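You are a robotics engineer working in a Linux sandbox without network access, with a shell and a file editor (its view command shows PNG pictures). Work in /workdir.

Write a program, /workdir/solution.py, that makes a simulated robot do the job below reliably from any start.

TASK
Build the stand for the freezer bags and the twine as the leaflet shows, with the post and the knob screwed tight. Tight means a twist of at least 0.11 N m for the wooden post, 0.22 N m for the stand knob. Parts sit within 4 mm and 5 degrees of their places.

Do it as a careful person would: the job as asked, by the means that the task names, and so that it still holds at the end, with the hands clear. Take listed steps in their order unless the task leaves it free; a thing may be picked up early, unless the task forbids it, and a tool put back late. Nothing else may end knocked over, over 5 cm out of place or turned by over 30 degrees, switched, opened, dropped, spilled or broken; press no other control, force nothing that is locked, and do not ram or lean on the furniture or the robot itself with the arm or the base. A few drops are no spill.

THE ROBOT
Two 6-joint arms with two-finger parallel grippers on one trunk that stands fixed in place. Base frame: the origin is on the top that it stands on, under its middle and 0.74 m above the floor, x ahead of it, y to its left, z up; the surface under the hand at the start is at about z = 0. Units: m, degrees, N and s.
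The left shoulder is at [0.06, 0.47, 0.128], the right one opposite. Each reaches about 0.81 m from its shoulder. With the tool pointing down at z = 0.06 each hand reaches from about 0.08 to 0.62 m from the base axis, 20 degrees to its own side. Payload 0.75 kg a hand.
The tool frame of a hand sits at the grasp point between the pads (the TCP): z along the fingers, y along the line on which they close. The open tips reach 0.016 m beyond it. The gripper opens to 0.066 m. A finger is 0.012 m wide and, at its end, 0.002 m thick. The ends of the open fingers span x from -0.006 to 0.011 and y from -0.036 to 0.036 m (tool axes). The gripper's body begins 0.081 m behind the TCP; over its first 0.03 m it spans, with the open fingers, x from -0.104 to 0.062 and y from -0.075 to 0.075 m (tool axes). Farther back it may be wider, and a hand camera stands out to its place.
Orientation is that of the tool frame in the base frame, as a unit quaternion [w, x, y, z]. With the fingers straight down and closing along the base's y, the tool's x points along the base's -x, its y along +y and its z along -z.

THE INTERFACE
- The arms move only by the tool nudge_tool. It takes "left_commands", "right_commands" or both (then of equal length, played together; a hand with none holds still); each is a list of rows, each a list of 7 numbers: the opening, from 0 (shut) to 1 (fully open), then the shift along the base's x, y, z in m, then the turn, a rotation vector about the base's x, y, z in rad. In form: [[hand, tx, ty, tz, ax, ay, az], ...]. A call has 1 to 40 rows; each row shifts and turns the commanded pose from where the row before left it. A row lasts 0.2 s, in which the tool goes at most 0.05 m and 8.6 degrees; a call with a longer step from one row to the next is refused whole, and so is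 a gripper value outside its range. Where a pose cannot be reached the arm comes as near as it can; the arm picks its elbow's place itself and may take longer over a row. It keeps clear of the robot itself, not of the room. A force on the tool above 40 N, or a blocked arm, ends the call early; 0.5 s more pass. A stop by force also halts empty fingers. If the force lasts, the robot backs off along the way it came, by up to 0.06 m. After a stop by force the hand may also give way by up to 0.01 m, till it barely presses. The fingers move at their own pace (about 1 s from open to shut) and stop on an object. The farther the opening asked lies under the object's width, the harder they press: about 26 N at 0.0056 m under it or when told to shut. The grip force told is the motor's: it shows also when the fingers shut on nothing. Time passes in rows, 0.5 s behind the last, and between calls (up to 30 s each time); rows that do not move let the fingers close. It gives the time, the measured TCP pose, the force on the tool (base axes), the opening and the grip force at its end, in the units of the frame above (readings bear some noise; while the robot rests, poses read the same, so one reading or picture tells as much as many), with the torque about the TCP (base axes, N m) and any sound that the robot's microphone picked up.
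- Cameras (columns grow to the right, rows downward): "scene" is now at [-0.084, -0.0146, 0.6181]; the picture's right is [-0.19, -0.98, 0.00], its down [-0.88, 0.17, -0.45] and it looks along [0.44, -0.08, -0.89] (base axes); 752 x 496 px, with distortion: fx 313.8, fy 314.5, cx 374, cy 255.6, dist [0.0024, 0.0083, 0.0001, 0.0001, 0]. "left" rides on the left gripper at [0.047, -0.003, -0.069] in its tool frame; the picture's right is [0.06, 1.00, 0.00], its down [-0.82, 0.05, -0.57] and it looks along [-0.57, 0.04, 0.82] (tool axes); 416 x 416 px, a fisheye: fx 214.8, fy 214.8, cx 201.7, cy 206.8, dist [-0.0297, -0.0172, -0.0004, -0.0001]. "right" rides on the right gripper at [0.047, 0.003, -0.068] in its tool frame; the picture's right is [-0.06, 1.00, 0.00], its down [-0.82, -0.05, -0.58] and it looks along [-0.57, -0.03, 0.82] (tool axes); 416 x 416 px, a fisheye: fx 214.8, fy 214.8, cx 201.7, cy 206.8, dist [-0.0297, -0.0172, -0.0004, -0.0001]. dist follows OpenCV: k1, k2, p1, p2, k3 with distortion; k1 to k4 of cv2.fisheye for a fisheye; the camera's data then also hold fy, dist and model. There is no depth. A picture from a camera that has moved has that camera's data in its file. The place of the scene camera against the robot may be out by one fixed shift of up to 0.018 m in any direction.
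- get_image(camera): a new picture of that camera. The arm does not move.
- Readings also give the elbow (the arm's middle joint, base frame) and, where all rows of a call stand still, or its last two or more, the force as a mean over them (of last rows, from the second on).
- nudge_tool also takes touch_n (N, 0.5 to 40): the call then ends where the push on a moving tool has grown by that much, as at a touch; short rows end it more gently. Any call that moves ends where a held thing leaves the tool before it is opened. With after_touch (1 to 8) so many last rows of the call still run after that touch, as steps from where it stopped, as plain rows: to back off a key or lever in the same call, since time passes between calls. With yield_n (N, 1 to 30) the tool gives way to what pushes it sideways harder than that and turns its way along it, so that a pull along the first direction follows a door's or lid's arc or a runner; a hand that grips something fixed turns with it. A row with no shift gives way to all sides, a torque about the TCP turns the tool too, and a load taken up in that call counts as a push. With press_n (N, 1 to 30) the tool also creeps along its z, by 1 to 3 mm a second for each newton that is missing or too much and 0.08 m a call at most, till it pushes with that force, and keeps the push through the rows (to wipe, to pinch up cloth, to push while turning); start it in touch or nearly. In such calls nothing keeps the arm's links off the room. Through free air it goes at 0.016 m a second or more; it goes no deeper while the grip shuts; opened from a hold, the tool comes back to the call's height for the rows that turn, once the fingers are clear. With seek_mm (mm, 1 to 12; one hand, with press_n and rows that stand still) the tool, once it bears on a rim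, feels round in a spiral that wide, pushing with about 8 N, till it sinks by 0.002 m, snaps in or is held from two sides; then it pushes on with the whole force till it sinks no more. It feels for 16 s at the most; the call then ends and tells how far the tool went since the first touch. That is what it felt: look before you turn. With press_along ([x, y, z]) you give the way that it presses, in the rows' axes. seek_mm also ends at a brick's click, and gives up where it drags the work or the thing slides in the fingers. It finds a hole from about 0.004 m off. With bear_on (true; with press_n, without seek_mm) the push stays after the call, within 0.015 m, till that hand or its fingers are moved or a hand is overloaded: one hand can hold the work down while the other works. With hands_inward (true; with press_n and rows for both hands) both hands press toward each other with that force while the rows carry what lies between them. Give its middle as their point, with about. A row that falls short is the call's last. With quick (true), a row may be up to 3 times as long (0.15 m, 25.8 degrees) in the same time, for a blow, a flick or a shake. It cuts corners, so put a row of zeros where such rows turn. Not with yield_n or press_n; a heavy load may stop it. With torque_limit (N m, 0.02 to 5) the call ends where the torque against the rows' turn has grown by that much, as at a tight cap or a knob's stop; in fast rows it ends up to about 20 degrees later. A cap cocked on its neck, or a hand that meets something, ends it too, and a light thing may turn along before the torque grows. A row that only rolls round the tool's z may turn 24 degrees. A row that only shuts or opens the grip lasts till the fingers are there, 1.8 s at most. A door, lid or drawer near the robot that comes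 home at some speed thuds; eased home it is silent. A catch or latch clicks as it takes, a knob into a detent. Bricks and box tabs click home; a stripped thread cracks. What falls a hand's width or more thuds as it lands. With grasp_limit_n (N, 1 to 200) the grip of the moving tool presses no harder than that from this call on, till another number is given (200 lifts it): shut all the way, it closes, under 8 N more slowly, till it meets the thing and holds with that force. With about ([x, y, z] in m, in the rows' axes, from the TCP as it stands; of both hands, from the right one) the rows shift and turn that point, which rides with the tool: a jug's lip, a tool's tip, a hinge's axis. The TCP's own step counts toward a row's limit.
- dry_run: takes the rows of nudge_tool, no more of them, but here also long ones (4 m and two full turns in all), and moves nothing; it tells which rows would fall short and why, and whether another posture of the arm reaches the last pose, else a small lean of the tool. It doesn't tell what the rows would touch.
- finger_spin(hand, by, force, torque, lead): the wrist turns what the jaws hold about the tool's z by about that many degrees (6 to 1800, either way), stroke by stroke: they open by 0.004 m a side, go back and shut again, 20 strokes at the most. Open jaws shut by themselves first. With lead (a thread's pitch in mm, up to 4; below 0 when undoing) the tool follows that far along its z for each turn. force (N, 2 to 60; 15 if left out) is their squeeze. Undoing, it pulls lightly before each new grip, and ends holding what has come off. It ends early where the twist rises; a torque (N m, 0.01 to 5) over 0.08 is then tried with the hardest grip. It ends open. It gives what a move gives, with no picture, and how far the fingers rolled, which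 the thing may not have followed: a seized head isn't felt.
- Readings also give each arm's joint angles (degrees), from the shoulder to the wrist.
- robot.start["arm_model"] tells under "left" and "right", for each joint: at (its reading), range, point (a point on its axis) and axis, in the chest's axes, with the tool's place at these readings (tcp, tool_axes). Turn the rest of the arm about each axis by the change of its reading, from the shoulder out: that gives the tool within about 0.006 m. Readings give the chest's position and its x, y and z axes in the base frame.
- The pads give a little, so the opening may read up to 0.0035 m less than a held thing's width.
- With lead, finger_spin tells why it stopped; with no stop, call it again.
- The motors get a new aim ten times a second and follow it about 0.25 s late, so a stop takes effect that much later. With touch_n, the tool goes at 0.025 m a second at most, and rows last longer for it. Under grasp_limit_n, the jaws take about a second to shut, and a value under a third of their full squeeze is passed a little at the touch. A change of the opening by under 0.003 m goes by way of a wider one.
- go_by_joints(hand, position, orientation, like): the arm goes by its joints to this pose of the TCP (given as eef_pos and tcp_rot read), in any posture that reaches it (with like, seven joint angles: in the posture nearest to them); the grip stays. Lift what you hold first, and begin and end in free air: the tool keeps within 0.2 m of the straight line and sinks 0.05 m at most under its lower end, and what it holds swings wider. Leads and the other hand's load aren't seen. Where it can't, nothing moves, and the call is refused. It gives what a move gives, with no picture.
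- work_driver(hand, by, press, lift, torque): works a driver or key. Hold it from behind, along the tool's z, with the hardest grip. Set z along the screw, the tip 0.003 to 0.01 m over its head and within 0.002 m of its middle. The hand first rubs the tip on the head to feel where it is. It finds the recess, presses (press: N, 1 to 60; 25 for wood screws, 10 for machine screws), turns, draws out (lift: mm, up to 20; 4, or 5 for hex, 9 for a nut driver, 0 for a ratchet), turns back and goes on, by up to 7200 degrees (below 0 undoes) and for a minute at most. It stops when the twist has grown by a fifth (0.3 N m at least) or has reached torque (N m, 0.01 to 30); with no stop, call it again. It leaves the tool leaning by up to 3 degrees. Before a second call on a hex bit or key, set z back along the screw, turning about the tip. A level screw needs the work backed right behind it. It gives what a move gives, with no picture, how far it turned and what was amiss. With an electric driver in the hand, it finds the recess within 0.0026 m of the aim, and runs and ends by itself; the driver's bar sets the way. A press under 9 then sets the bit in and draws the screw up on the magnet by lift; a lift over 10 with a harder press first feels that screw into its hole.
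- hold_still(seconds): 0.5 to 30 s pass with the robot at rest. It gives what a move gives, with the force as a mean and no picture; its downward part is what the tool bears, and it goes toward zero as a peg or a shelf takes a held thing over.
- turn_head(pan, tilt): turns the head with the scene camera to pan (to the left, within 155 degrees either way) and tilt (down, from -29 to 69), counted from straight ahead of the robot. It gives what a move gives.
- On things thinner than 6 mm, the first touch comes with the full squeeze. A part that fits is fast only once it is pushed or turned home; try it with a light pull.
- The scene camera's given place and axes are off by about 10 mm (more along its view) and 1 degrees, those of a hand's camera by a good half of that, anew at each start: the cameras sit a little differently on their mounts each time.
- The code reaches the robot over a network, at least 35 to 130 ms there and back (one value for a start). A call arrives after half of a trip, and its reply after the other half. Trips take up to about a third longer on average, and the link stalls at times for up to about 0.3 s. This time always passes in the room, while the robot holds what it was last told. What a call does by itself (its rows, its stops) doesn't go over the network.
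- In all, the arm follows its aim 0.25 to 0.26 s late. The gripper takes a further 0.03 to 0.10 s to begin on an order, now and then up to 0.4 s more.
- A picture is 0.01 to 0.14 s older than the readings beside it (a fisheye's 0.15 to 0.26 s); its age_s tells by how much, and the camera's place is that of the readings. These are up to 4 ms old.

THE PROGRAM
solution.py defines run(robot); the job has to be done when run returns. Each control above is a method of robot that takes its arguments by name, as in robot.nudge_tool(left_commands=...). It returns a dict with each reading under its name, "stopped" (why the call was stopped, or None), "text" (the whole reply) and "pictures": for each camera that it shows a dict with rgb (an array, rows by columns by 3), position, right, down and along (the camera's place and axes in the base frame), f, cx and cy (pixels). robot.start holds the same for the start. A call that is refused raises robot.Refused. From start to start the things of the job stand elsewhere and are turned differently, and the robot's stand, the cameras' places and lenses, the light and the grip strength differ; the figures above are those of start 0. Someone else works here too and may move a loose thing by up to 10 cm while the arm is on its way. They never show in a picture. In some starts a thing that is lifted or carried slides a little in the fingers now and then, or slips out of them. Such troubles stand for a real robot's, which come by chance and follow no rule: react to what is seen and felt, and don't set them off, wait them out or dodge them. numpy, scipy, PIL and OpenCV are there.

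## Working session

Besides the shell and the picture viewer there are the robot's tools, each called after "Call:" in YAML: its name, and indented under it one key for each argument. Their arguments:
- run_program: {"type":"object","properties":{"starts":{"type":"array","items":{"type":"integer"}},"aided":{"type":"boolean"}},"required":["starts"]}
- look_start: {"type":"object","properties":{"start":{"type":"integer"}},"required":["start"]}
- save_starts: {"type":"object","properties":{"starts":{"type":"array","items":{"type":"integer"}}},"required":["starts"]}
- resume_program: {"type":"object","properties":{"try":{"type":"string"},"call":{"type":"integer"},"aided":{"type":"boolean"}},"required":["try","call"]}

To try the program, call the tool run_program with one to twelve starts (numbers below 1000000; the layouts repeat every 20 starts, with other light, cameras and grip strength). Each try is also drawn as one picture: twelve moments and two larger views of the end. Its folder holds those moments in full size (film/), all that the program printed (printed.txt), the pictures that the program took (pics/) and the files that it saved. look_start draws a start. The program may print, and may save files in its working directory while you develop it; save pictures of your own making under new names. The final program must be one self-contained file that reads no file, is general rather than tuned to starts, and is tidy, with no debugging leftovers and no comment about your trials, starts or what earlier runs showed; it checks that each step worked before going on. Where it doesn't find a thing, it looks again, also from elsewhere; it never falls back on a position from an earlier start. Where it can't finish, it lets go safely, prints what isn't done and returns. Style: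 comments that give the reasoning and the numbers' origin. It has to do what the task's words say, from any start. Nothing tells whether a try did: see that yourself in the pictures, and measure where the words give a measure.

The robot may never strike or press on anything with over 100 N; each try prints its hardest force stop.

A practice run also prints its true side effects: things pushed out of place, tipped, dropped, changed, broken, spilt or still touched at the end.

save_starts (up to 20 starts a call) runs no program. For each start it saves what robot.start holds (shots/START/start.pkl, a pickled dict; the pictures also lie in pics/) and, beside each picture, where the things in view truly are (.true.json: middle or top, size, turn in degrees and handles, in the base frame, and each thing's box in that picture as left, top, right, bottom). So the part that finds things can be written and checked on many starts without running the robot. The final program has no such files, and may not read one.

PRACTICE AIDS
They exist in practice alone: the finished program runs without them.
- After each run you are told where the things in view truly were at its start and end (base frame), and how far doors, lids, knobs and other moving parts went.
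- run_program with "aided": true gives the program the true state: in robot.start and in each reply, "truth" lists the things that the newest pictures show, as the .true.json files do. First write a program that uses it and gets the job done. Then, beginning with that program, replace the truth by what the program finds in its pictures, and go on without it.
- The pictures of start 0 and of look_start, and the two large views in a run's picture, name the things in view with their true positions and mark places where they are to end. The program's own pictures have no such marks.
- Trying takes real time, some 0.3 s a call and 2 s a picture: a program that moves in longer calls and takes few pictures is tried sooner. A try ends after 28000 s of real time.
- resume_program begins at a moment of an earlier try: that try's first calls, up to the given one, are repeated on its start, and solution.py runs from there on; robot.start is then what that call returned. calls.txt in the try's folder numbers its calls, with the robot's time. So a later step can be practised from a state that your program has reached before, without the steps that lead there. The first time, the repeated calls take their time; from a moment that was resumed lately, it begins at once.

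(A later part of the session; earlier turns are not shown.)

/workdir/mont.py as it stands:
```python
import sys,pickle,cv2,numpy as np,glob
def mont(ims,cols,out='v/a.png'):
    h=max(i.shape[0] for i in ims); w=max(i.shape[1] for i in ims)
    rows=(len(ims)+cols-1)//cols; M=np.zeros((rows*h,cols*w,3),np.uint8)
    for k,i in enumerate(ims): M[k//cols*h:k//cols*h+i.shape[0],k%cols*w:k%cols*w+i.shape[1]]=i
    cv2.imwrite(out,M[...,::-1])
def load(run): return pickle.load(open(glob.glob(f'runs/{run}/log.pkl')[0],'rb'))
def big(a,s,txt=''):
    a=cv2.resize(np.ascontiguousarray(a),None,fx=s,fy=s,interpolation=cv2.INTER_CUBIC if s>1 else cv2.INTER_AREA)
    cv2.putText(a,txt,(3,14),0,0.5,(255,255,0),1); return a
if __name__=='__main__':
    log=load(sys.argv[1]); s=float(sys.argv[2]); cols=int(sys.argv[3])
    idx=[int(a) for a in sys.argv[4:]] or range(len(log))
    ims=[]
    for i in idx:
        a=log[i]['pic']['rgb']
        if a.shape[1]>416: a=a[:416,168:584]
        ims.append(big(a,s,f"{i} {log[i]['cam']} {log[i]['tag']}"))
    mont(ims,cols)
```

```bash
cd /workdir; cat runs/008*/out.txt | cut -c1-330 | grep -v '^right\|^chest\|^head\|elbow'
```

```text
mount 0.9420940454492016
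mount 0.9463524735633863
True [-0.69 -0.32 -0.04  3.8  -0.59 -2.03] [ 3.5 -3.1  0.5] [ 0.5 -0.2 -0.2] [-0.08  0.04 -0.05] 2.1749725341796875
True [-0.7  -0.33 -0.04  3.72 -0.63 -2.02] [ 3.4 -3.5  0.4] [ 0.3  0.1 -0.1] [-0.01  0.1   0.02] 2.3342318534851074
True [-0.65 -0.35 -0.04  3.66 -0.74 -1.98] [ 3.  -4.   0.3] [ 0.4 -0.1 -0. ] [-0.08  0.02 -0.04] 1.7618002891540527
True [-0.63 -0.33 -0.02  3.66 -0.76 -1.98] [ 3.  -4.1  0.5] [ 0.2  0.3 -0.1] [-0.07  0.04 -0.07] 1.7199208736419678
True [0.15 0.06 0.03 1.63 0.23 0.74] [ 0.6  1.5 -0.5] [-0.1  0.1 -0.2] [-0.01 -0.03  0.02] 1.9658334255218506
True [-0.05  0.07  0.03  1.96  0.11  0.34] [-0.7  1.5 -0.6] [ 0.5 -0.1 -0. ] [ 0.05  0.06 -0.04] 1.9045116901397705
True [-0.12  0.1   0.03  2.15  0.21  0.26] [-0.7  0.6 -0.4] [ 0.2  0.4 -0.1] [-0.06  0.18 -0.03] 2.5906412601470947
True [-0.12  0.1   0.05  2.16  0.09  0.27] [-1.1  1.1 -0.2] [ 0.2 -0.3 -0.2] [ 0.02 -0.04  0.05] 1.8656835556030273
post 0.7874621304598721 [361.1 161.3   4. ] [0.42 0.67] [0.362, 0.16, 0.085] tilt 0 yaw 100.0 z [0.004, 0.166]
True [-0.   0.2 -0.5]
  held 0.82 54 foot [ -1.2  -0.6 116.6] axis [0.8  0.77] world mid [362.1 163.5  87.5] tilt [0.01 0.94]
w 0.0226 26.3 [0.361, 0.16, 0.085] tilt 0 yaw 100.0 z [0.004, 0.166]
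  held 0.71 30 foot [ -1.3  -0.8 114.7] axis [0.94 0.51] world mid [361.5 163.4  88. ] tilt [-0.18  0.82]
  held 0.92 40 foot [ -1.2  -1.3 116.3] axis [0.07 0.84] world mid [361.7 162.9 134.8] tilt [ 1.87 -0.76]
[0.362, 0.16, 0.133] tilt 1 yaw 101.0 z [0.052, 0.215]
   [55] left hand out of reach, approached as far as the arm can : row 14 (row 14: the arm would meet the other arm; short by 0.015 m and 2.0 degrees)
   [56] left hand out of reach, approached as far as the arm can : row 1 (row 1: the arm would meet the other arm; short by 0.008 m and 1.0 degrees)
   [57] left hand out of reach, approached as far as the arm can : row 1 (row 1: the arm would meet the other arm; short by 0.01 m and 2.0 degrees)
   [58] left hand out of reach, approached as far as the arm can : row 1 (row 1: the arm would meet the other arm; short by 0.01 m and 2.0 degrees)
   [59] left hand out of reach, approached as far as the arm can : row 1 (row 1: the arm would meet the other arm; short by 0.01 m and 2.0 degrees)
   [61] stopped: stopped in row 1 (left hand): the arm was blocked (hand on the other arm); the commanded pose is now the measured one
   [61] stops so far : 1
   [61] stopped in row 1 (left hand) : the arm was blocked (hand on the other arm); the commanded pose is now the measured one
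   [62] left hand out of reach, approached as far as the arm can : row 5 (row 5: the arm would meet the other arm; short by 0.01 m and 2.0 degrees)
   [62] stops so far : 1
   [63] left hand out of reach, approached as far as the arm can : row 1 (row 1: the arm would meet the other arm; short by 0.01 m and 2.0 degrees)
   [63] stops so far : 1
False 63
   [64] stops so far : 1
True [0.4 0.2 0.2] [-0.03  0.16  0.05]
  held 0.93 41 foot [ -4.5  -0.4 116.6] axis [1.63 0.29] world mid [244.7  20.1 137.5] tilt [-1.96  1.51]
[0.244, 0.019, 0.138] tilt 3 yaw 81.0 z [0.056, 0.219] foot [39.5 29.9 56.6]
   [66] left hand out of reach, approached as far as the arm can : row 1 (row 1: the arm would meet the other arm; short by 0.009 m and 2.0 degrees)
   [66] stops so far : 1
   [67] left hand out of reach, approached as far as the arm can : row 1 (row 1: the arm would meet the other arm; short by 0.009 m and 2.0 degrees)
   [67] stops so far : 1
   [68] left hand out of reach, approached as far as the arm can : row 1 (row 1: the arm would meet the other arm; short by 0.009 m and 2.0 degrees)
   [68] stops so far : 1
   [69] left hand out of reach, approached as far as the arm can : row 1 (row 1: the arm would meet the other arm; short by 0.009 m and 2.0 degrees)
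   [69] stops so far : 1
   [70] left hand out of reach, approached as far as the arm can : row 1 (row 1: the arm would meet the other arm; short by 0.01 m and 2.0 degrees)
   [70] stops so far : 1
   [71] left hand out of reach, approached as far as the arm can : row 1 (row 1: the arm would meet the other arm; short by 0.01 m and 2.0 degrees)
   [71] stops so far : 1
   [72] left hand out of reach, approached as far as the arm can : row 1 (row 1: the arm would meet the other arm; short by 0.009 m and 2.0 degrees)
   [72] stops so far : 1
   [73] left hand out of reach, approached as far as the arm can : row 1 (row 1: the arm would meet the other arm; short by 0.01 m and 2.0 degrees)
   [73] stops so far : 1
False 73
   [74] stops so far : 1
True [0.1 0.1 0.1] [-0.01  0.05  0.05]
  held 0.91 39 foot [ -4.7  -0.5 116.6] axis [1.68 0.32] world mid [244.7  19.4 137.2] tilt [-1.93  1.52]
[0.244, 0.018, 0.137] tilt 3 yaw 81.0 z [0.056, 0.219] foot [39.5 29.3 56.3]
   [76] left hand out of reach, approached as far as the arm can : row 1 (row 1: the arm would meet the other arm; short by 0.01 m and 2.0 degrees)
   [76] stops so far : 1
   [77] left hand out of reach, approached as far as the arm can : row 1 (row 1: the arm would meet the other arm; short by 0.009 m and 2.0 degrees)
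   [77] stops so far : 1
   [78] left hand out of reach, approached as far as the arm can : row 1 (row 1: the arm would meet the other arm; short by 0.01 m and 2.0 degrees)
   [78] stops so far : 1
   [79] left hand out of reach, approached as far as the arm can : row 1 (row 1: the arm would meet the other arm; short by 0.008 m and 1.0 degrees)
   [79] stops so far : 1
   [80] stops so far : 1
   [81] stops so far : 1
   [82] stops so far : 1
   [83] left hand out of reach, approached as far as the arm can : row 1 (row 1: the arm would meet the other arm; short by 0.006 m and 0.0 degrees)
   [83] stops so far : 1
False 83
   [84] stops so far : 1
True [0.3 0.2 0.2] [-0.03  0.14 -0.12]
  held 0.98 42 foot [ -4.6  -0.4 116.5] axis [1.74 0.3 ] world mid [225.6  20.  130.9] tilt [-0.19 -0.57]
[0.225, 0.019, 0.131] tilt 1 yaw 71.0 z [0.05, 0.212] foot [17.8 32.8 49.9]
   [86] stops so far : 1
   [88] stops so far : 1
[17.5 32.2 49.4] [ 9.3 19.   0.8] [0.225, 0.019, 0.131] tilt 1 yaw 71.0 z [0.05, 0.212]
   [89] stops so far : 1
[17.9 31.2 49.3] [11.9 15.8  3.1] [0.225, 0.018, 0.131] tilt 1 yaw 71.0 z [0.05, 0.212]
   [90] stops so far : 1
[19.  29.4 48.2] [12.  11.9  7.3] [0.226, 0.016, 0.13] tilt 1 yaw 71.0 z [0.049, 0.211]
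   [91] stops so far : 1
[19.  29.3 48. ] [11.8 11.   5.8] [0.226, 0.016, 0.13] tilt 1 yaw 71.0 z [0.048, 0.211]
   [92] stops so far : 1
[18.9 29.2 47.8] [12.  11.8  4.9] [0.226, 0.016, 0.129] tilt 1 yaw 71.0 z [0.048, 0.211]
   [93] stops so far : 1
[18.8 29.  47.7] [12.1 11.5  5.1] [0.226, 0.016, 0.129] tilt 1 yaw 71.0 z [0.048, 0.211]
   [94] stops so far : 1
[18.5 28.9 47.9] [11.5 11.1  5.7] [0.226, 0.016, 0.129] tilt 1 yaw 71.0 z [0.048, 0.21]
   [95] stops so far : 1
[18.5 28.9 47.8] [11.7 11.   5.6] [0.226, 0.016, 0.129] tilt 1 yaw 71.0 z [0.048, 0.21]
   [96] stops so far : 1
[18.4 28.9 47.7] [11.6 11.8  4.3] [0.226, 0.016, 0.129] tilt 1 yaw 71.0 z [0.048, 0.21]
   [97] stops so far : 1
[18.4 28.9 47.6] [12.4 11.6  5.3] [0.226, 0.016, 0.129] tilt 1 yaw 71.0 z [0.048, 0.21]
   [98] stops so far : 1
[18.3 28.9 47.6] [10.5 11.2  4.9] [0.226, 0.016, 0.129] tilt 1 yaw 71.0 z [0.048, 0.21]
   [99] stops so far : 1
[18.3 28.9 47.5] [11.  12.7  4.5] [0.225, 0.016, 0.129] tilt 1 yaw 71.0 z [0.048, 0.21]
   [100] stops so far : 1
   [102] stops so far : 1
  held 0.93 40 foot [ -4.5  -0.5 116.2] axis [1.79 0.35] world mid [225.7  17.2 128.5] tilt [-0.24  0.14]
calls 103
   [104] stopped: the twist at the wrist rose to the torque asked for
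   [104] stops so far : 1
   [104] fingers rolled : 0.0
   [104] strokes : 2
[ 45.3  42.9 164.3] 0.036 [ 3.2 -3.6  1. ] [0.243, 0.019, 0.107] tilt 2 yaw 70.0 z [0.026, 0.189]
   [105] stops so far : 1
165.4
   [107] stopped: the grip shut on nothing
   [107] stops so far : 1
   [107] fingers rolled : 0.0
   [107] strokes : 1
[ 50.7  47.2 163.9] 0.0 [ 1.3 -4.2  1.4] [0.23, -0.135, 0.012] tilt 90 yaw -138.0 z [-0.003, 0.027]
   [108] stops so far : 1
182.4
   [110] stopped: the jaws are shut, and hold nothing
   [110] stops so far : 1
   [110] fingers rolled : 0.0
   [110] strokes : 0
[ 50.5  47.3 163.8] 0.0 [ 2.3 -3.6  1. ] [0.23, -0.135, 0.012] tilt 90 yaw -138.0 z [-0.003, 0.027]
   [111] stops so far : 1
185.5
   [113] stopped: the jaws are shut, and hold nothing
   [113] stops so far : 1
   [113] fingers rolled : 0.0
   [113] strokes : 0
[ 50.5  47.4 163.8] 0.0 [ 0.8 -3.6  1.2] [0.23, -0.135, 0.012] tilt 90 yaw -138.0 z [-0.003, 0.027]
   [114] stops so far : 1
188.7
t: 188.7
left_eef_pos: [0.2538, 0.0303, 0.1658]
left_tcp_rot: [-0.043, 0.719, 0.693, -0.029]
left_force: [0.8, -3.6, 1.2]
left_mean force: [1.82, -3.05, 0.91]
left_wrist_torque: [0.12, 0.04, 0.02]
left_grip_width: 0.0
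left_gripper_force: 20.6
left_joint angles: [64.3, 27.9, 0.0, 62.3, 4.7, 93.4, -27.8]
stops so far: 1
fingers rolled: 0.0
strokes: 0
stopped: the jaws are shut, and hold nothing
   [116] stops so far : 1
```

```bash
cd /workdir && ls -la && cat build.sh && wc -l src/*.py dev.py e0.py e.py mont.py
```

```text
total 176
drwxr-xr-x  8 agent agent  4096 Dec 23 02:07 .
drwxr-xr-x 22 root  root   4096 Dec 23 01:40 ..
-rwxr-xr-x  1 agent agent   201 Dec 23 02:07 build.sh
-rw-r--r--  1 agent agent  8032 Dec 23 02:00 c.py
-rw-r--r--  1 agent agent  4034 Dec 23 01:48 core0.py
-rw-r--r--  1 agent agent  1543 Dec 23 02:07 dev.py
-rw-r--r--  1 agent agent  1752 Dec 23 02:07 e.py
-rw-r--r--  1 agent agent  1792 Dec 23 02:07 e0.py
-rw-r--r--  1 agent agent 30314 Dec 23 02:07 k.py
-rw-r--r--  1 agent agent   840 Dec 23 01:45 lib.py
-rw-r--r--  1 agent agent   965 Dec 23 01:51 mont.py
drwxr-xr-x  2 agent agent  4096 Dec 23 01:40 pics
drwxr-xr-x 15 agent agent  4096 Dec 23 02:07 runs
drwxr-xr-x 22 agent agent  4096 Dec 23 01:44 shots
-rw-r--r--  1 agent agent 35401 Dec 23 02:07 solution.py
drwxr-xr-x  2 agent agent  4096 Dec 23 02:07 src
drwxr-xr-x  3 agent agent  4096 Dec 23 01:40 start0
-rw-r--r--  1 agent agent  1963 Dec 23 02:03 t1.py
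-rw-r--r--  1 agent agent   387 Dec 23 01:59 t2.py
-rw-r--r--  1 agent agent  3039 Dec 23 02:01 t3.py
-rw-r--r--  1 agent agent  3343 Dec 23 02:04 t3b.py
-rw-r--r--  1 agent agent   648 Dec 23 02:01 t4.py
-rw-r--r--  1 agent agent  4132 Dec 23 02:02 t5.py
-rw-r--r--  1 agent agent   870 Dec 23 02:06 t6.py
drwxr-xr-x  2 agent agent  4096 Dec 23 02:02 v
-rw-r--r--  1 agent agent  3998 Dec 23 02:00 vis0.py
#!/bin/sh
cd /workdir; cat src/*.py > k.py
if [ "$1" = dev ]; then shift; cat k.py dev.py "$@" > solution.py; else cp k.py solution.py; fi
python3 -c "import ast;ast.parse(open('solution.py').read())"
  123 src/10_geometry.py
  209 src/20_camera.py
  152 src/30_shapes.py
  209 src/50_robot.py
   30 dev.py
   26 e0.py
   26 e.py
   19 mont.py
  794 total
```

```bash
cd /workdir && cat src/10_geometry.py src/20_camera.py
```

```text
import cv2
import numpy as np
from scipy.spatial.transform import Rotation

# ---------------------------------------------------------------- geometry
# Poses are 4 x 4 matrices in the robot's base frame; lengths are in m, angles in rad.

X, Y, Z = np.eye(3)
FLAT = np.array([1.0, 1.0, 0.0])
DEG = np.pi / 180


def norm(v):
    return np.linalg.norm(v, axis=-1)


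def unit(v):
    v = np.asarray(v, float)
    return v / np.maximum(norm(v), 1e-12)[..., None]


def rot(vector):
    return cv2.Rodrigues(np.asarray(vector, float))[0]


def rotvec(matrix):
    return Rotation.from_matrix(matrix).as_rotvec()


def swing(a, b):
    """The shortest rotation vector that takes the direction a to b."""
    axis = np.cross(a, b)
    return unit(axis) * np.arctan2(norm(axis), np.dot(a, b))


def heading(v):
    return np.arctan2(v[1], v[0])


def pose(position=(0, 0, 0), axes=np.eye(3)):
    T = np.eye(4)
    T[:3, :3], T[:3, 3] = axes, position
    return T


def inv(T):
    return pose(-T[:3, 3] @ T[:3, :3], T[:3, :3].T)


def apply(T, points):
    return np.asarray(points, float) @ T[:3, :3].T + T[:3, 3]


def shifted(T, shift):
    return pose(T[:3, 3] + shift, T[:3, :3])


def turned(T, vector, pivot):
    R = rot(vector)
    return pose(pivot - R @ pivot, R) @ T


def moved(T, step, pivot):
    """T turned by step[3:] about the pivot and then shifted by step[:3]."""
    return shifted(turned(T, step[3:], pivot), step[:3])


def gap(A, B, pivot):
    """The step for moved() that takes the pose A to B."""
    D = B @ inv(A)
    return np.r_[apply(D, pivot) - pivot, rotvec(D[:3, :3])]


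def grid(*axes):
    return np.stack(np.meshgrid(*axes, indexing="ij"), -1).reshape(-1, len(axes))


# ---------------------------------------------------------------- kinematics
# Link lengths and ranges as robot.start["arm_model"] gives them. The six joints are waist,
# shoulder, elbow, forearm roll, wrist pitch and wrist roll, all counted as on the right arm.

SHOULDERS = {"left": np.array([0.06, 0.47, 0.128]), "right": np.array([0.06, -0.47, 0.128])}
UPPER_ARM, CRANK = np.hypot(0.3, 0.0596), np.arctan2(0.0596, 0.3)
FOREARM, HAND = 0.3, 0.1997
JOINT_LOW = np.array([-175, -104, 2, -175, -105, -175]) * DEG
JOINT_HIGH = np.array([175, 70, 178, 175, 126, 175]) * DEG
DOWN = np.diag([-1.0, 1.0, -1.0])


def chain(side, q):
    """The tool's pose, and each joint's axis with a point on it."""
    waist = rot(Z * q[0])
    fore = waist @ rot(Y * (q[1] + q[2]))
    rolled = fore @ rot(Z * q[3])
    tool = rolled @ rot(Y * q[4]) @ rot(Z * q[5])
    shoulder = SHOULDERS[side]
    elbow = shoulder + waist @ rot(Y * (q[1] + CRANK))[:, 2] * UPPER_ARM
    wrist = elbow + fore[:, 2] * FOREARM
    axes = np.array([Z, waist[:, 1], waist[:, 1], fore[:, 2], rolled[:, 1], tool[:, 2]])
    points = np.array([shoulder, shoulder, elbow, wrist, wrist, wrist])
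    return pose(wrist + tool[:, 2] * HAND, tool), axes, points


def forward(side, q):
    return chain(side, q)[0]


def joints(side, T):
    """Joint angles for a tool pose, elbow up. Out of reach gives the stretched arm."""
    w = T[:3, 3] - HAND * T[:3, 2] - SHOULDERS[side]
    bend = np.arccos(np.clip((w @ w - UPPER_ARM**2 - FOREARM**2) / (2 * UPPER_ARM * FOREARM), -1, 1))
    lift = np.arctan2(FOREARM * np.sin(bend), UPPER_ARM + FOREARM * np.cos(bend))
    waist, shoulder, elbow = heading(w), np.arctan2(norm(w[:2]), w[2]) - lift - CRANK, bend + CRANK
    M = (rot(Z * waist) @ rot(Y * (shoulder + elbow))).T @ T[:3, :3]
    return np.array([waist, shoulder, elbow, heading(M[:, 2]),
                     np.arccos(np.clip(M[2, 2], -1, 1)), np.arctan2(M[2, 1], -M[2, 0])])


def aimed(bearing, lean, roll):
    """Tool axes: fingers down, leaned so that they point toward the bearing, then rolled."""
    return rot(Z * bearing) @ rot(-Y * lean) @ DOWN @ rot(Z * roll)


# ---------------------------------------------------------------- pictures


def sample(image, pixels):
    """The image's values at pixel positions of any array shape."""
    flat = np.asarray(pixels, np.float32).reshape(-1, 2)
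    count = len(flat)
    padded = np.pad(flat, ((0, -count % 256 if count else 256), (0, 0))).reshape(-1, 256, 2)
    values = cv2.remap(image, padded, None, cv2.INTER_CUBIC, borderMode=cv2.BORDER_REPLICATE)
    return values.reshape(-1, *image.shape[2:])[:count].reshape(pixels.shape[:-1] + image.shape[2:])


class View:
    """A picture with its lens and the camera's pose (axes: right, down, along)."""

    def __init__(self, picture):
        self.rgb = cv2.GaussianBlur(picture["rgb"].astype(np.float32), (0, 0), 0.6)
        axes = np.array([picture["right"], picture["down"], picture["along"]], float).T
        self.pose = pose(picture["position"], rot(rotvec(axes)))
        self.focal = np.array([picture["f"], picture["fy"]])
        self.centre = np.array([picture["cx"], picture["cy"]])
        self.dist = np.array(picture["dist"], float)
        self.fisheye = picture["model"] == "fisheye"
        # Pixels that show nothing of the room: the border, a fisheye's black corners (its
        # image circle has a radius of 230 px) and, set by the arm, the fingers.
        self.blind = np.ones(self.rgb.shape[:2], np.float32)
        self.blind[3:-3, 3:-3] = 0
        if self.fisheye:
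            self.blind[norm(self.pixels() - self.centre) > 222] = 1

    @property
    def eye(self):
        return self.pose[:3, 3]

    def pixels(self):
        return np.moveaxis(np.indices(self.blind.shape)[::-1], 0, -1).astype(float)

    def project(self, points):
        x, y, z = np.moveaxis((np.asarray(points, float) - self.eye) @ self.pose[:3, :3], -1, 0)
        k = self.dist
        if self.fisheye:
            r = np.hypot(x, y) + 1e-12
            angle = np.minimum(np.arctan2(r, z), 1.5)
            scale = angle * np.polyval([*k[::-1], 1], angle**2) / r
            u, v = x * scale, y * scale
        else:
            z = np.maximum(z, 0.3 * np.hypot(x, y))
            a, b = x / z, y / z
            r2 = a * a + b * b
            scale = np.polyval([k[4], k[1], k[0], 1], r2)
            u = a * scale + 2 * k[2] * a * b + k[3] * (r2 + 2 * a * a)
            v = b * scale + 2 * k[3] * a * b + k[2] * (r2 + 2 * b * b)
        return np.stack([u, v], -1) * self.focal + self.centre

    def rays(self, pixels):
        d = (np.asarray(pixels, float) - self.centre) / self.focal
        if self.fisheye:
            angle = r = norm(d)[..., None]
            for _ in range(8):
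                angle = np.minimum(r / np.polyval([*self.dist[::-1], 1], angle**2), 1.5)
            local = np.concatenate([unit(d) * np.sin(angle), np.cos(angle)], -1)
        else:
            d = cv2.undistortPoints(d.reshape(-1, 1, 2), np.eye(3), self.dist).reshape(d.shape)
            local = unit(np.concatenate([d, np.ones_like(d[..., :1])], -1))
        return local @ self.pose[:3, :3].T

    def shows(self, pixels):
        return sample(self.blind, pixels) < 0.5

    def trace(self, outline):
        """An outline in the picture: its pixels and the unit normals that point outward."""
        points, along, outward = np.moveaxis(outline, -2, 0)[:3]
        pixels = self.project(points)
        normals = unit(self.project(points + 1e-4 * along) - pixels)[..., ::-1] * [-1, 1]
        side = np.sum((self.project(points + 1e-4 * outward) - pixels) * normals, -1)
        return pixels, normals * np.where(side < 0, -1, 1)[..., None]

    def edges(self, pixels, normals, contrast, reach):
        """The likeliest edge within reach (px) along each normal: its offset and a weight.

        contrast is the direction in RGB in which the inside differs from the outside, or
        zero where any change of colour counts."""
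        steps = np.arange(-reach - 1, reach + 1.1, 0.5)
        line = pixels[:, None] + steps[:, None] * normals[:, None]
        beside = normals[:, None, ::-1] * [-1, 1]
        profile = sum(sample(self.rgb, line + k * beside) for k in (-1, 0, 1)) / 3
        change = profile[:, :-2] - profile[:, 2:]
        slope = np.where(contrast.any(1)[:, None],
                         np.maximum(np.sum(change * contrast[:, None], -1), 0), norm(change))
        before, here, after = slope[:, :-2], slope[:, 1:-1], slope[:, 2:]
        steps = steps[2:-2]
        merit = ((here > before) & (here >= after)) * np.sqrt(here) * np.exp(-(steps / reach) ** 2 / 2)
        best = np.arange(len(pixels)), merit.argmax(1)
        bend = np.maximum(2 * here[best] - before[best] - after[best], 1e-6)
        offsets = steps[best[1]] + np.clip((after[best] - before[best]) / bend / 4, -0.25, 0.25)
        # Grain makes slopes of 2 to 3 grey levels a pixel; from 8 on an edge counts fully.
        weights = np.clip((here[best] - 2.5) / 5.5, 0, 1) * (merit[best] > 0)
        return offsets, weights * self.shows(pixels + offsets[:, None] * normals)


# An outline is an array (n, 4, 3): for each of its samples the point, the direction along the
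# edge, a direction out of the thing, and the expected contrast (see View.edges).

ANY, LIGHTER, DARKER, LESS_BLUE = np.zeros(3), unit([1, 1, 1]), unit([-1, -1, -1]), -Z


def line(a, b, count, outward, contrast=ANY):
    a, b = np.asarray(a, float), np.asarray(b, float)
    points = a + (b - a) * (np.arange(count)[:, None] + 0.5) / count
    return np.stack(np.broadcast_arrays(points, unit(b - a), outward, contrast), 1)


def arc(centre, radius, count, middle=0.0, half=np.pi, contrast=ANY):
    angles = middle + half * ((2 * np.arange(count) + 1) / count - 1)
    outward = np.stack([np.cos(angles), np.sin(angles), 0 * angles], 1)
    return np.stack(np.broadcast_arrays(centre + radius * outward, np.cross(Z, outward), outward, contrast), 1)


def placed(T, outline):
    """An outline taken from a thing's own frame to the pose T."""
    result = outline.copy()
    result[:, :3] = outline[:, :3] @ T[:3, :3].T
    result[:, 0] += T[:3, 3]
    return result


def in_sight(view, points, screens):
    """Which points none of the screening things hides, or nearly hides, from the camera."""
    rays = view.eye + (points - view.eye) * np.linspace(0.05, 0.985, 60)[:, None, None]
    slack = 3 * norm(rays - view.eye) / view.focal[0]
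    seen = np.ones(len(points), bool)
    for thing in screens:
        seen &= (thing.distance(rays) > slack).all(0)
    return seen


def doubt(shifts, turns, axes=np.eye(3)):
    """The covariance of a step (see moved), from its spreads along and about the given axes."""
    frame = np.kron(np.eye(2), axes)
    return frame @ np.diag(np.r_[np.ones(3) * shifts, np.ones(3) * turns] ** 2 + 1e-12) @ frame.T


class Fit:
    """The pose at which a shape's outline lies on the picture's edges.

    covariance says how far the guess may be off, as a step about the pivot. support is the
    share of the visible outline that met an edge, count the number of such samples, and
    information the inverse covariance of what the picture alone says."""

    def __init__(self, view, shape, guess, covariance, pivot=None, screens=(), reach=6, step=np.zeros(6)):
        self.pivot = guess[:3, 3] if pivot is None else pivot
        self.prior = np.linalg.inv(covariance)
        self.step = step.copy()
        self.pose = moved(guess, step, self.pivot)
        for reach in np.r_[np.geomspace(reach, 2, 4), 2]:
            outline = placed(self.pose, shape.outline(apply(inv(self.pose), view.eye)))
            points = outline[:, 0]
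            own = apply(inv(self.pose), points)
            pixels, normals = view.trace(outline)
            visible = view.shows(pixels) & in_sight(view, points, screens)
            offsets, weights = view.edges(pixels, normals, outline[:, 3], reach)
            weights = weights * visible
            slopes = np.stack([np.sum((view.project(points + 1e-5 * axis) - pixels) * normals, 1) / 1e-5
                               for axis in (X, Y, Z)], 1)
            slopes = np.hstack([slopes, np.cross(points - self.pivot - self.step[:3], slopes)])
            for _ in range(4):
                misses = offsets - np.sum((view.project(apply(self.pose, own)) - pixels) * normals, 1)
                # Single edges are good to 0.2 px, but neighbours err together: count 0.6 px.
                trust = weights / (1 + (3 * misses / reach) ** 2) ** 2 / 0.6**2
                self.information = slopes.T @ (slopes * trust[:, None])
                self.step += np.linalg.solve(self.information + self.prior,
                                             slopes.T @ (trust * misses) - self.prior @ self.step)
                self.pose = moved(guess, self.step, self.pivot)
        self.count = np.sum(weights * (np.abs(misses) < 1))
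        self.support = self.count / max(visible.sum(), 1)


def edge_merit(view, outlines, blur):
    """How well outlines (..., n, 4, 3) lie on edges when a few pixels (blur) don't matter."""
    image = np.log(cv2.GaussianBlur(view.rgb, (0, 0), blur / 2) + 8)
    pixels, normals = view.trace(outlines)
    change = sample(image, pixels - blur * normals) - sample(image, pixels + blur * normals)
    contrast = outlines[..., 3, :]
    step = np.where(contrast.any(-1), np.sum(change * contrast, -1), norm(change))
    # Capped, so that the whole outline counts for more than a few hard edges.
    return np.mean(np.clip(step / 0.5, -0.5, 1) * view.shows(pixels), -1)


def search(view, shape, guess, covariance, screens=(), pivot=None):
    """A Fit whose guess may be many pixels off: it starts from the best of a cloud of poses."""
    pivot = guess[:3, 3] if pivot is None else pivot
    outline = placed(guess, shape.outline(apply(inv(guess), view.eye)))
    outline = outline[in_sight(view, outline[:, 0], screens)]
    outline = outline[::1 + len(outline) // 90]
    random, root = np.random.default_rng(0), np.linalg.cholesky(covariance)
    cloud = np.zeros((1, 6))
    for scatter, count, blur in ((1.2, 2500, 5), (0.35, 60, 3), (0.12, 40, 2)) if len(outline) else ():
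        cloud = np.vstack([cloud, (cloud + scatter * random.normal(size=(count, *cloud.shape))).reshape(-1, 6)])
        steps = cloud @ root.T
        outlines = np.repeat(outline[None], len(cloud), 0)
        outlines[:, :, 0] -= pivot
        outlines[:, :, :3] = outlines[:, :, :3] @ Rotation.from_rotvec(-steps[:, 3:]).as_matrix()[:, None]
        outlines[:, :, 0] += pivot + steps[:, None, :3]
        merit = edge_merit(view, outlines, blur) - 0.002 * norm(cloud) ** 2
        cloud = cloud[np.argsort(-merit)[:20]]
    fits = [Fit(view, shape, guess, covariance, pivot, screens, 5, step) for step in (np.zeros(6), root @ cloud[0])]
    return max(fits, key=lambda fit: fit.count)
```

```bash
cd /workdir && cat src/30_shapes.py
```

```text
# ---------------------------------------------------------------- the parts
# A part's frame sits in the middle of its underside, z up. Sizes are those of the kit,
# measured in close pictures.


class Round:
    """A turned part: a cylinder, perhaps with a bore, or with a stud or a point on top."""

    def __init__(self, radius, body, height=None, top_radius=0.0, bore=0.0, pointed=False, contrast=ANY):
        self.radius, self.body, self.height = radius, body, height or body
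        self.top_radius, self.bore, self.pointed, self.contrast = top_radius, bore, pointed, contrast
        self.width = 2 * radius

    def distance(self, p):
        r, z = np.hypot(p[..., 0], p[..., 1]), p[..., 2]
        return np.minimum(solid(r - self.radius, np.abs(z - self.body / 2) - self.body / 2),
                          solid(r - self.top_radius, np.abs(z - self.height / 2) - self.height / 2))

    def outline(self, eye):
        toward = heading(eye)
        # The eye's rays graze the side at this angle from its own bearing.
        graze = np.arccos(min(self.radius / max(norm(eye[:2]), 1e-9), 1))
        pieces = []
        if graze > 0.3:
            for angle in (toward - graze, toward + graze):
                side = rot(Z * angle)[:, 0]
                foot, shoulder = side * self.radius, side * self.radius + Z * self.body
                pieces.append(line(foot, shoulder, int(self.body / 0.006), side, self.contrast))
                if self.pointed:
                    pieces.append(line(shoulder, side * self.top_radius + Z * self.height, 3, side))
        for z, facing in ((0, eye[2] < 0), (self.body, eye[2] > self.body))[:1 if self.pointed else 2]:
            # Of a face that the eye sees, the far rim is the outline; of the other, the near one.
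            middle, half = (toward + np.pi, np.pi - graze) if facing else (toward, graze)
            count = int(half * (3 + self.radius / 0.003))
            pieces.append(arc(Z * z, self.radius, count, middle, half, self.contrast))
            if facing and self.bore:
                pieces.append(arc(Z * z, self.bore, 14, contrast=DARKER))
        return np.concatenate(pieces)


class Slab:
    """A flat block, long along its x, with holes (x, radius) on its middle line."""

    def __init__(self, length, width, height, corner, holes=(), hole_contrast=DARKER):
        self.length, self.width, self.height = length, width, height
        self.corner, self.holes, self.hole_contrast = corner, holes, hole_contrast

    def distance(self, p):
        beyond = np.abs(p - Z * self.height / 2) - np.array([self.length, self.width, self.height]) / 2
        return solid(*np.moveaxis(beyond, -1, 0))

    def outline(self, eye):
        half = np.array([self.length, self.width, 0]) / 2
        pieces = [arc(X * x + Z * self.height, radius, 16, contrast=self.hole_contrast)
                  for x, radius in self.holes]
        for side, along in ((X, Y), (-X, Y), (Y, X), (-Y, X)):
            foot, span = side * half, along * (half - self.corner)
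            top = foot + Z * self.height
            # A side face that shows as a sliver (0.3 to 4 px) blurs its two edges into one.
            face = norm(np.cross(unit(np.cross(foot - eye, along)), unit(np.cross(top - eye, along))))
            face *= np.sign((eye - foot) @ side)
            for middle in [top] if face < 0.0015 else [top, foot] if face > 0.018 else []:
                pieces.append(line(middle - span, middle + span, int(norm(span) / 0.0027), side))
        return np.concatenate(pieces)


def solid(*beyond):
    """The distance to a solid, from how far a point lies beyond each pair of its faces."""
    beyond = np.stack(beyond, -1)
    return norm(np.maximum(beyond, 0)) + np.minimum(beyond.max(-1), 0)


SOCKET_X = 0.064
STUD_TOP = 0.040
BASE = Slab(0.216, 0.104, 0.024, 0.006, [(-SOCKET_X, 0.0086), (SOCKET_X, 0.0086)], LESS_BLUE)
YOKE = Slab(0.168, 0.036, 0.010, 0.005, [(-SOCKET_X, 0.006), (0, 0.005), (SOCKET_X, 0.006)])
POST = Round(0.012, 0.136, 0.162, top_radius=0.004)
ROD = Round(0.005, 0.167, 0.177, top_radius=0.001, pointed=True)
ROLL = Round(0.023, 0.130, bore=0.009)
SPOOL = Round(0.025, 0.100, bore=0.009)
KNOB = Round(0.018, 0.024, contrast=DARKER)


class Thing:
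    """A shape and where it was last seen."""

    def __init__(self, name, shape, T=None):
        self.name, self.shape, self.pose = name, shape, T

    @property
    def foot(self):
        return self.pose[:3, 3]

    def distance(self, points):
        return self.shape.distance(apply(inv(self.pose), points))


# ---------------------------------------------------------------- the hand as its camera sees it

# The cameras' nominal places in the tool frame, from the robot's description.
MOUNTS = {"left": pose([0.0471, -0.0028, -0.068], rot([-0.4899, -0.4618, 1.4603])),
          "right": pose([0.047, 0.0028, -0.0677], rot([-0.4691, -0.498, 1.575]))}


class Fingers:
    """Both fingers at an opening, in the tool frame."""

    # Straight edges of one finger, triangulated from hand-camera pictures: both ends in mm
    # (y from the pad), the number of samples, and the side on which the room shows.
    EDGES = [((6.1, 0.1, 16.1), (-0.5, 0.0, 16.0), 4, Z),
             ((-2.89, 0.28, 13.25), (-23.41, 5.93, -44.77), 24, -X),
             ((17.55, 22.82, -31.84), (8.73, 2.97, 12.77), 20, Z),
             ((8.81, 5.85, -38.9), (9.42, 7.95, -45.5), 6, -X),
             ((13.77, 6.95, -47.69), (18.67, 7.56, -52.94), 8, -Z),
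             ((17.58, 7.82, -55.82), (8.04, 7.62, -55.91), 8, Z),
             ((-18.51, 7.49, -57.55), (-19.04, 7.71, -61.97), 4, -X)]
    # Corners of a hull round that finger, in the same frame.
    HULL = [(8, -0.5, 17), (-2, -0.5, 17), (8, 3, 17), (-28, 6, -57), (-20, 6, -80),
            (27, 6, -52), (27, 6, -80), (24, 34, -47), (24, 34, -80)]

    def __init__(self, width):
        self.width = width

    def both(self, millimetres):
        points = np.array(millimetres) / 1000 + Y * self.width / 2
        return points, points * [1, -1, 1]

    def outline(self, eye=None):
        return np.concatenate([line(*ends, count, outward, DARKER)
                               for a, b, count, outward in self.EDGES for ends in self.both([a, b])])

    def hide(self, view, tool):
        """Marks the fingers as blind in their camera's view."""
        for corners in self.both(self.HULL):
            between = corners[:, None, None] + (corners - corners[:, None])[:, :, None] * np.linspace(0, 1, 5)[:, None]
            hull = cv2.convexHull(view.project(apply(tool, between.reshape(-1, 3))).astype(np.int32))
            cv2.fillConvexPoly(view.blind, hull, 1)
            cv2.polylines(view.blind, [hull], True, 1, 5)


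def find_mount(view, side, width):
    """Where the camera truly sits on the tool (up to 13 mm off), from the open fingers."""
    view.pose = MOUNTS[side]
    fingers = Fingers(width)
    shifts = grid(*[np.arange(-0.016, 0.0161, 0.002)] * 3)
    outlines = np.repeat(fingers.outline()[None, ::2], len(shifts), 0)
    outlines[:, :, 0] += shifts[:, None]
    guess = pose(shifts[edge_merit(view, outlines, 4).argmax()])
    fit = Fit(view, fingers, guess, doubt(0.005, 0.6 * DEG), pivot=view.eye, reach=10)
    return inv(fit.pose) @ MOUNTS[side], fit.support
```

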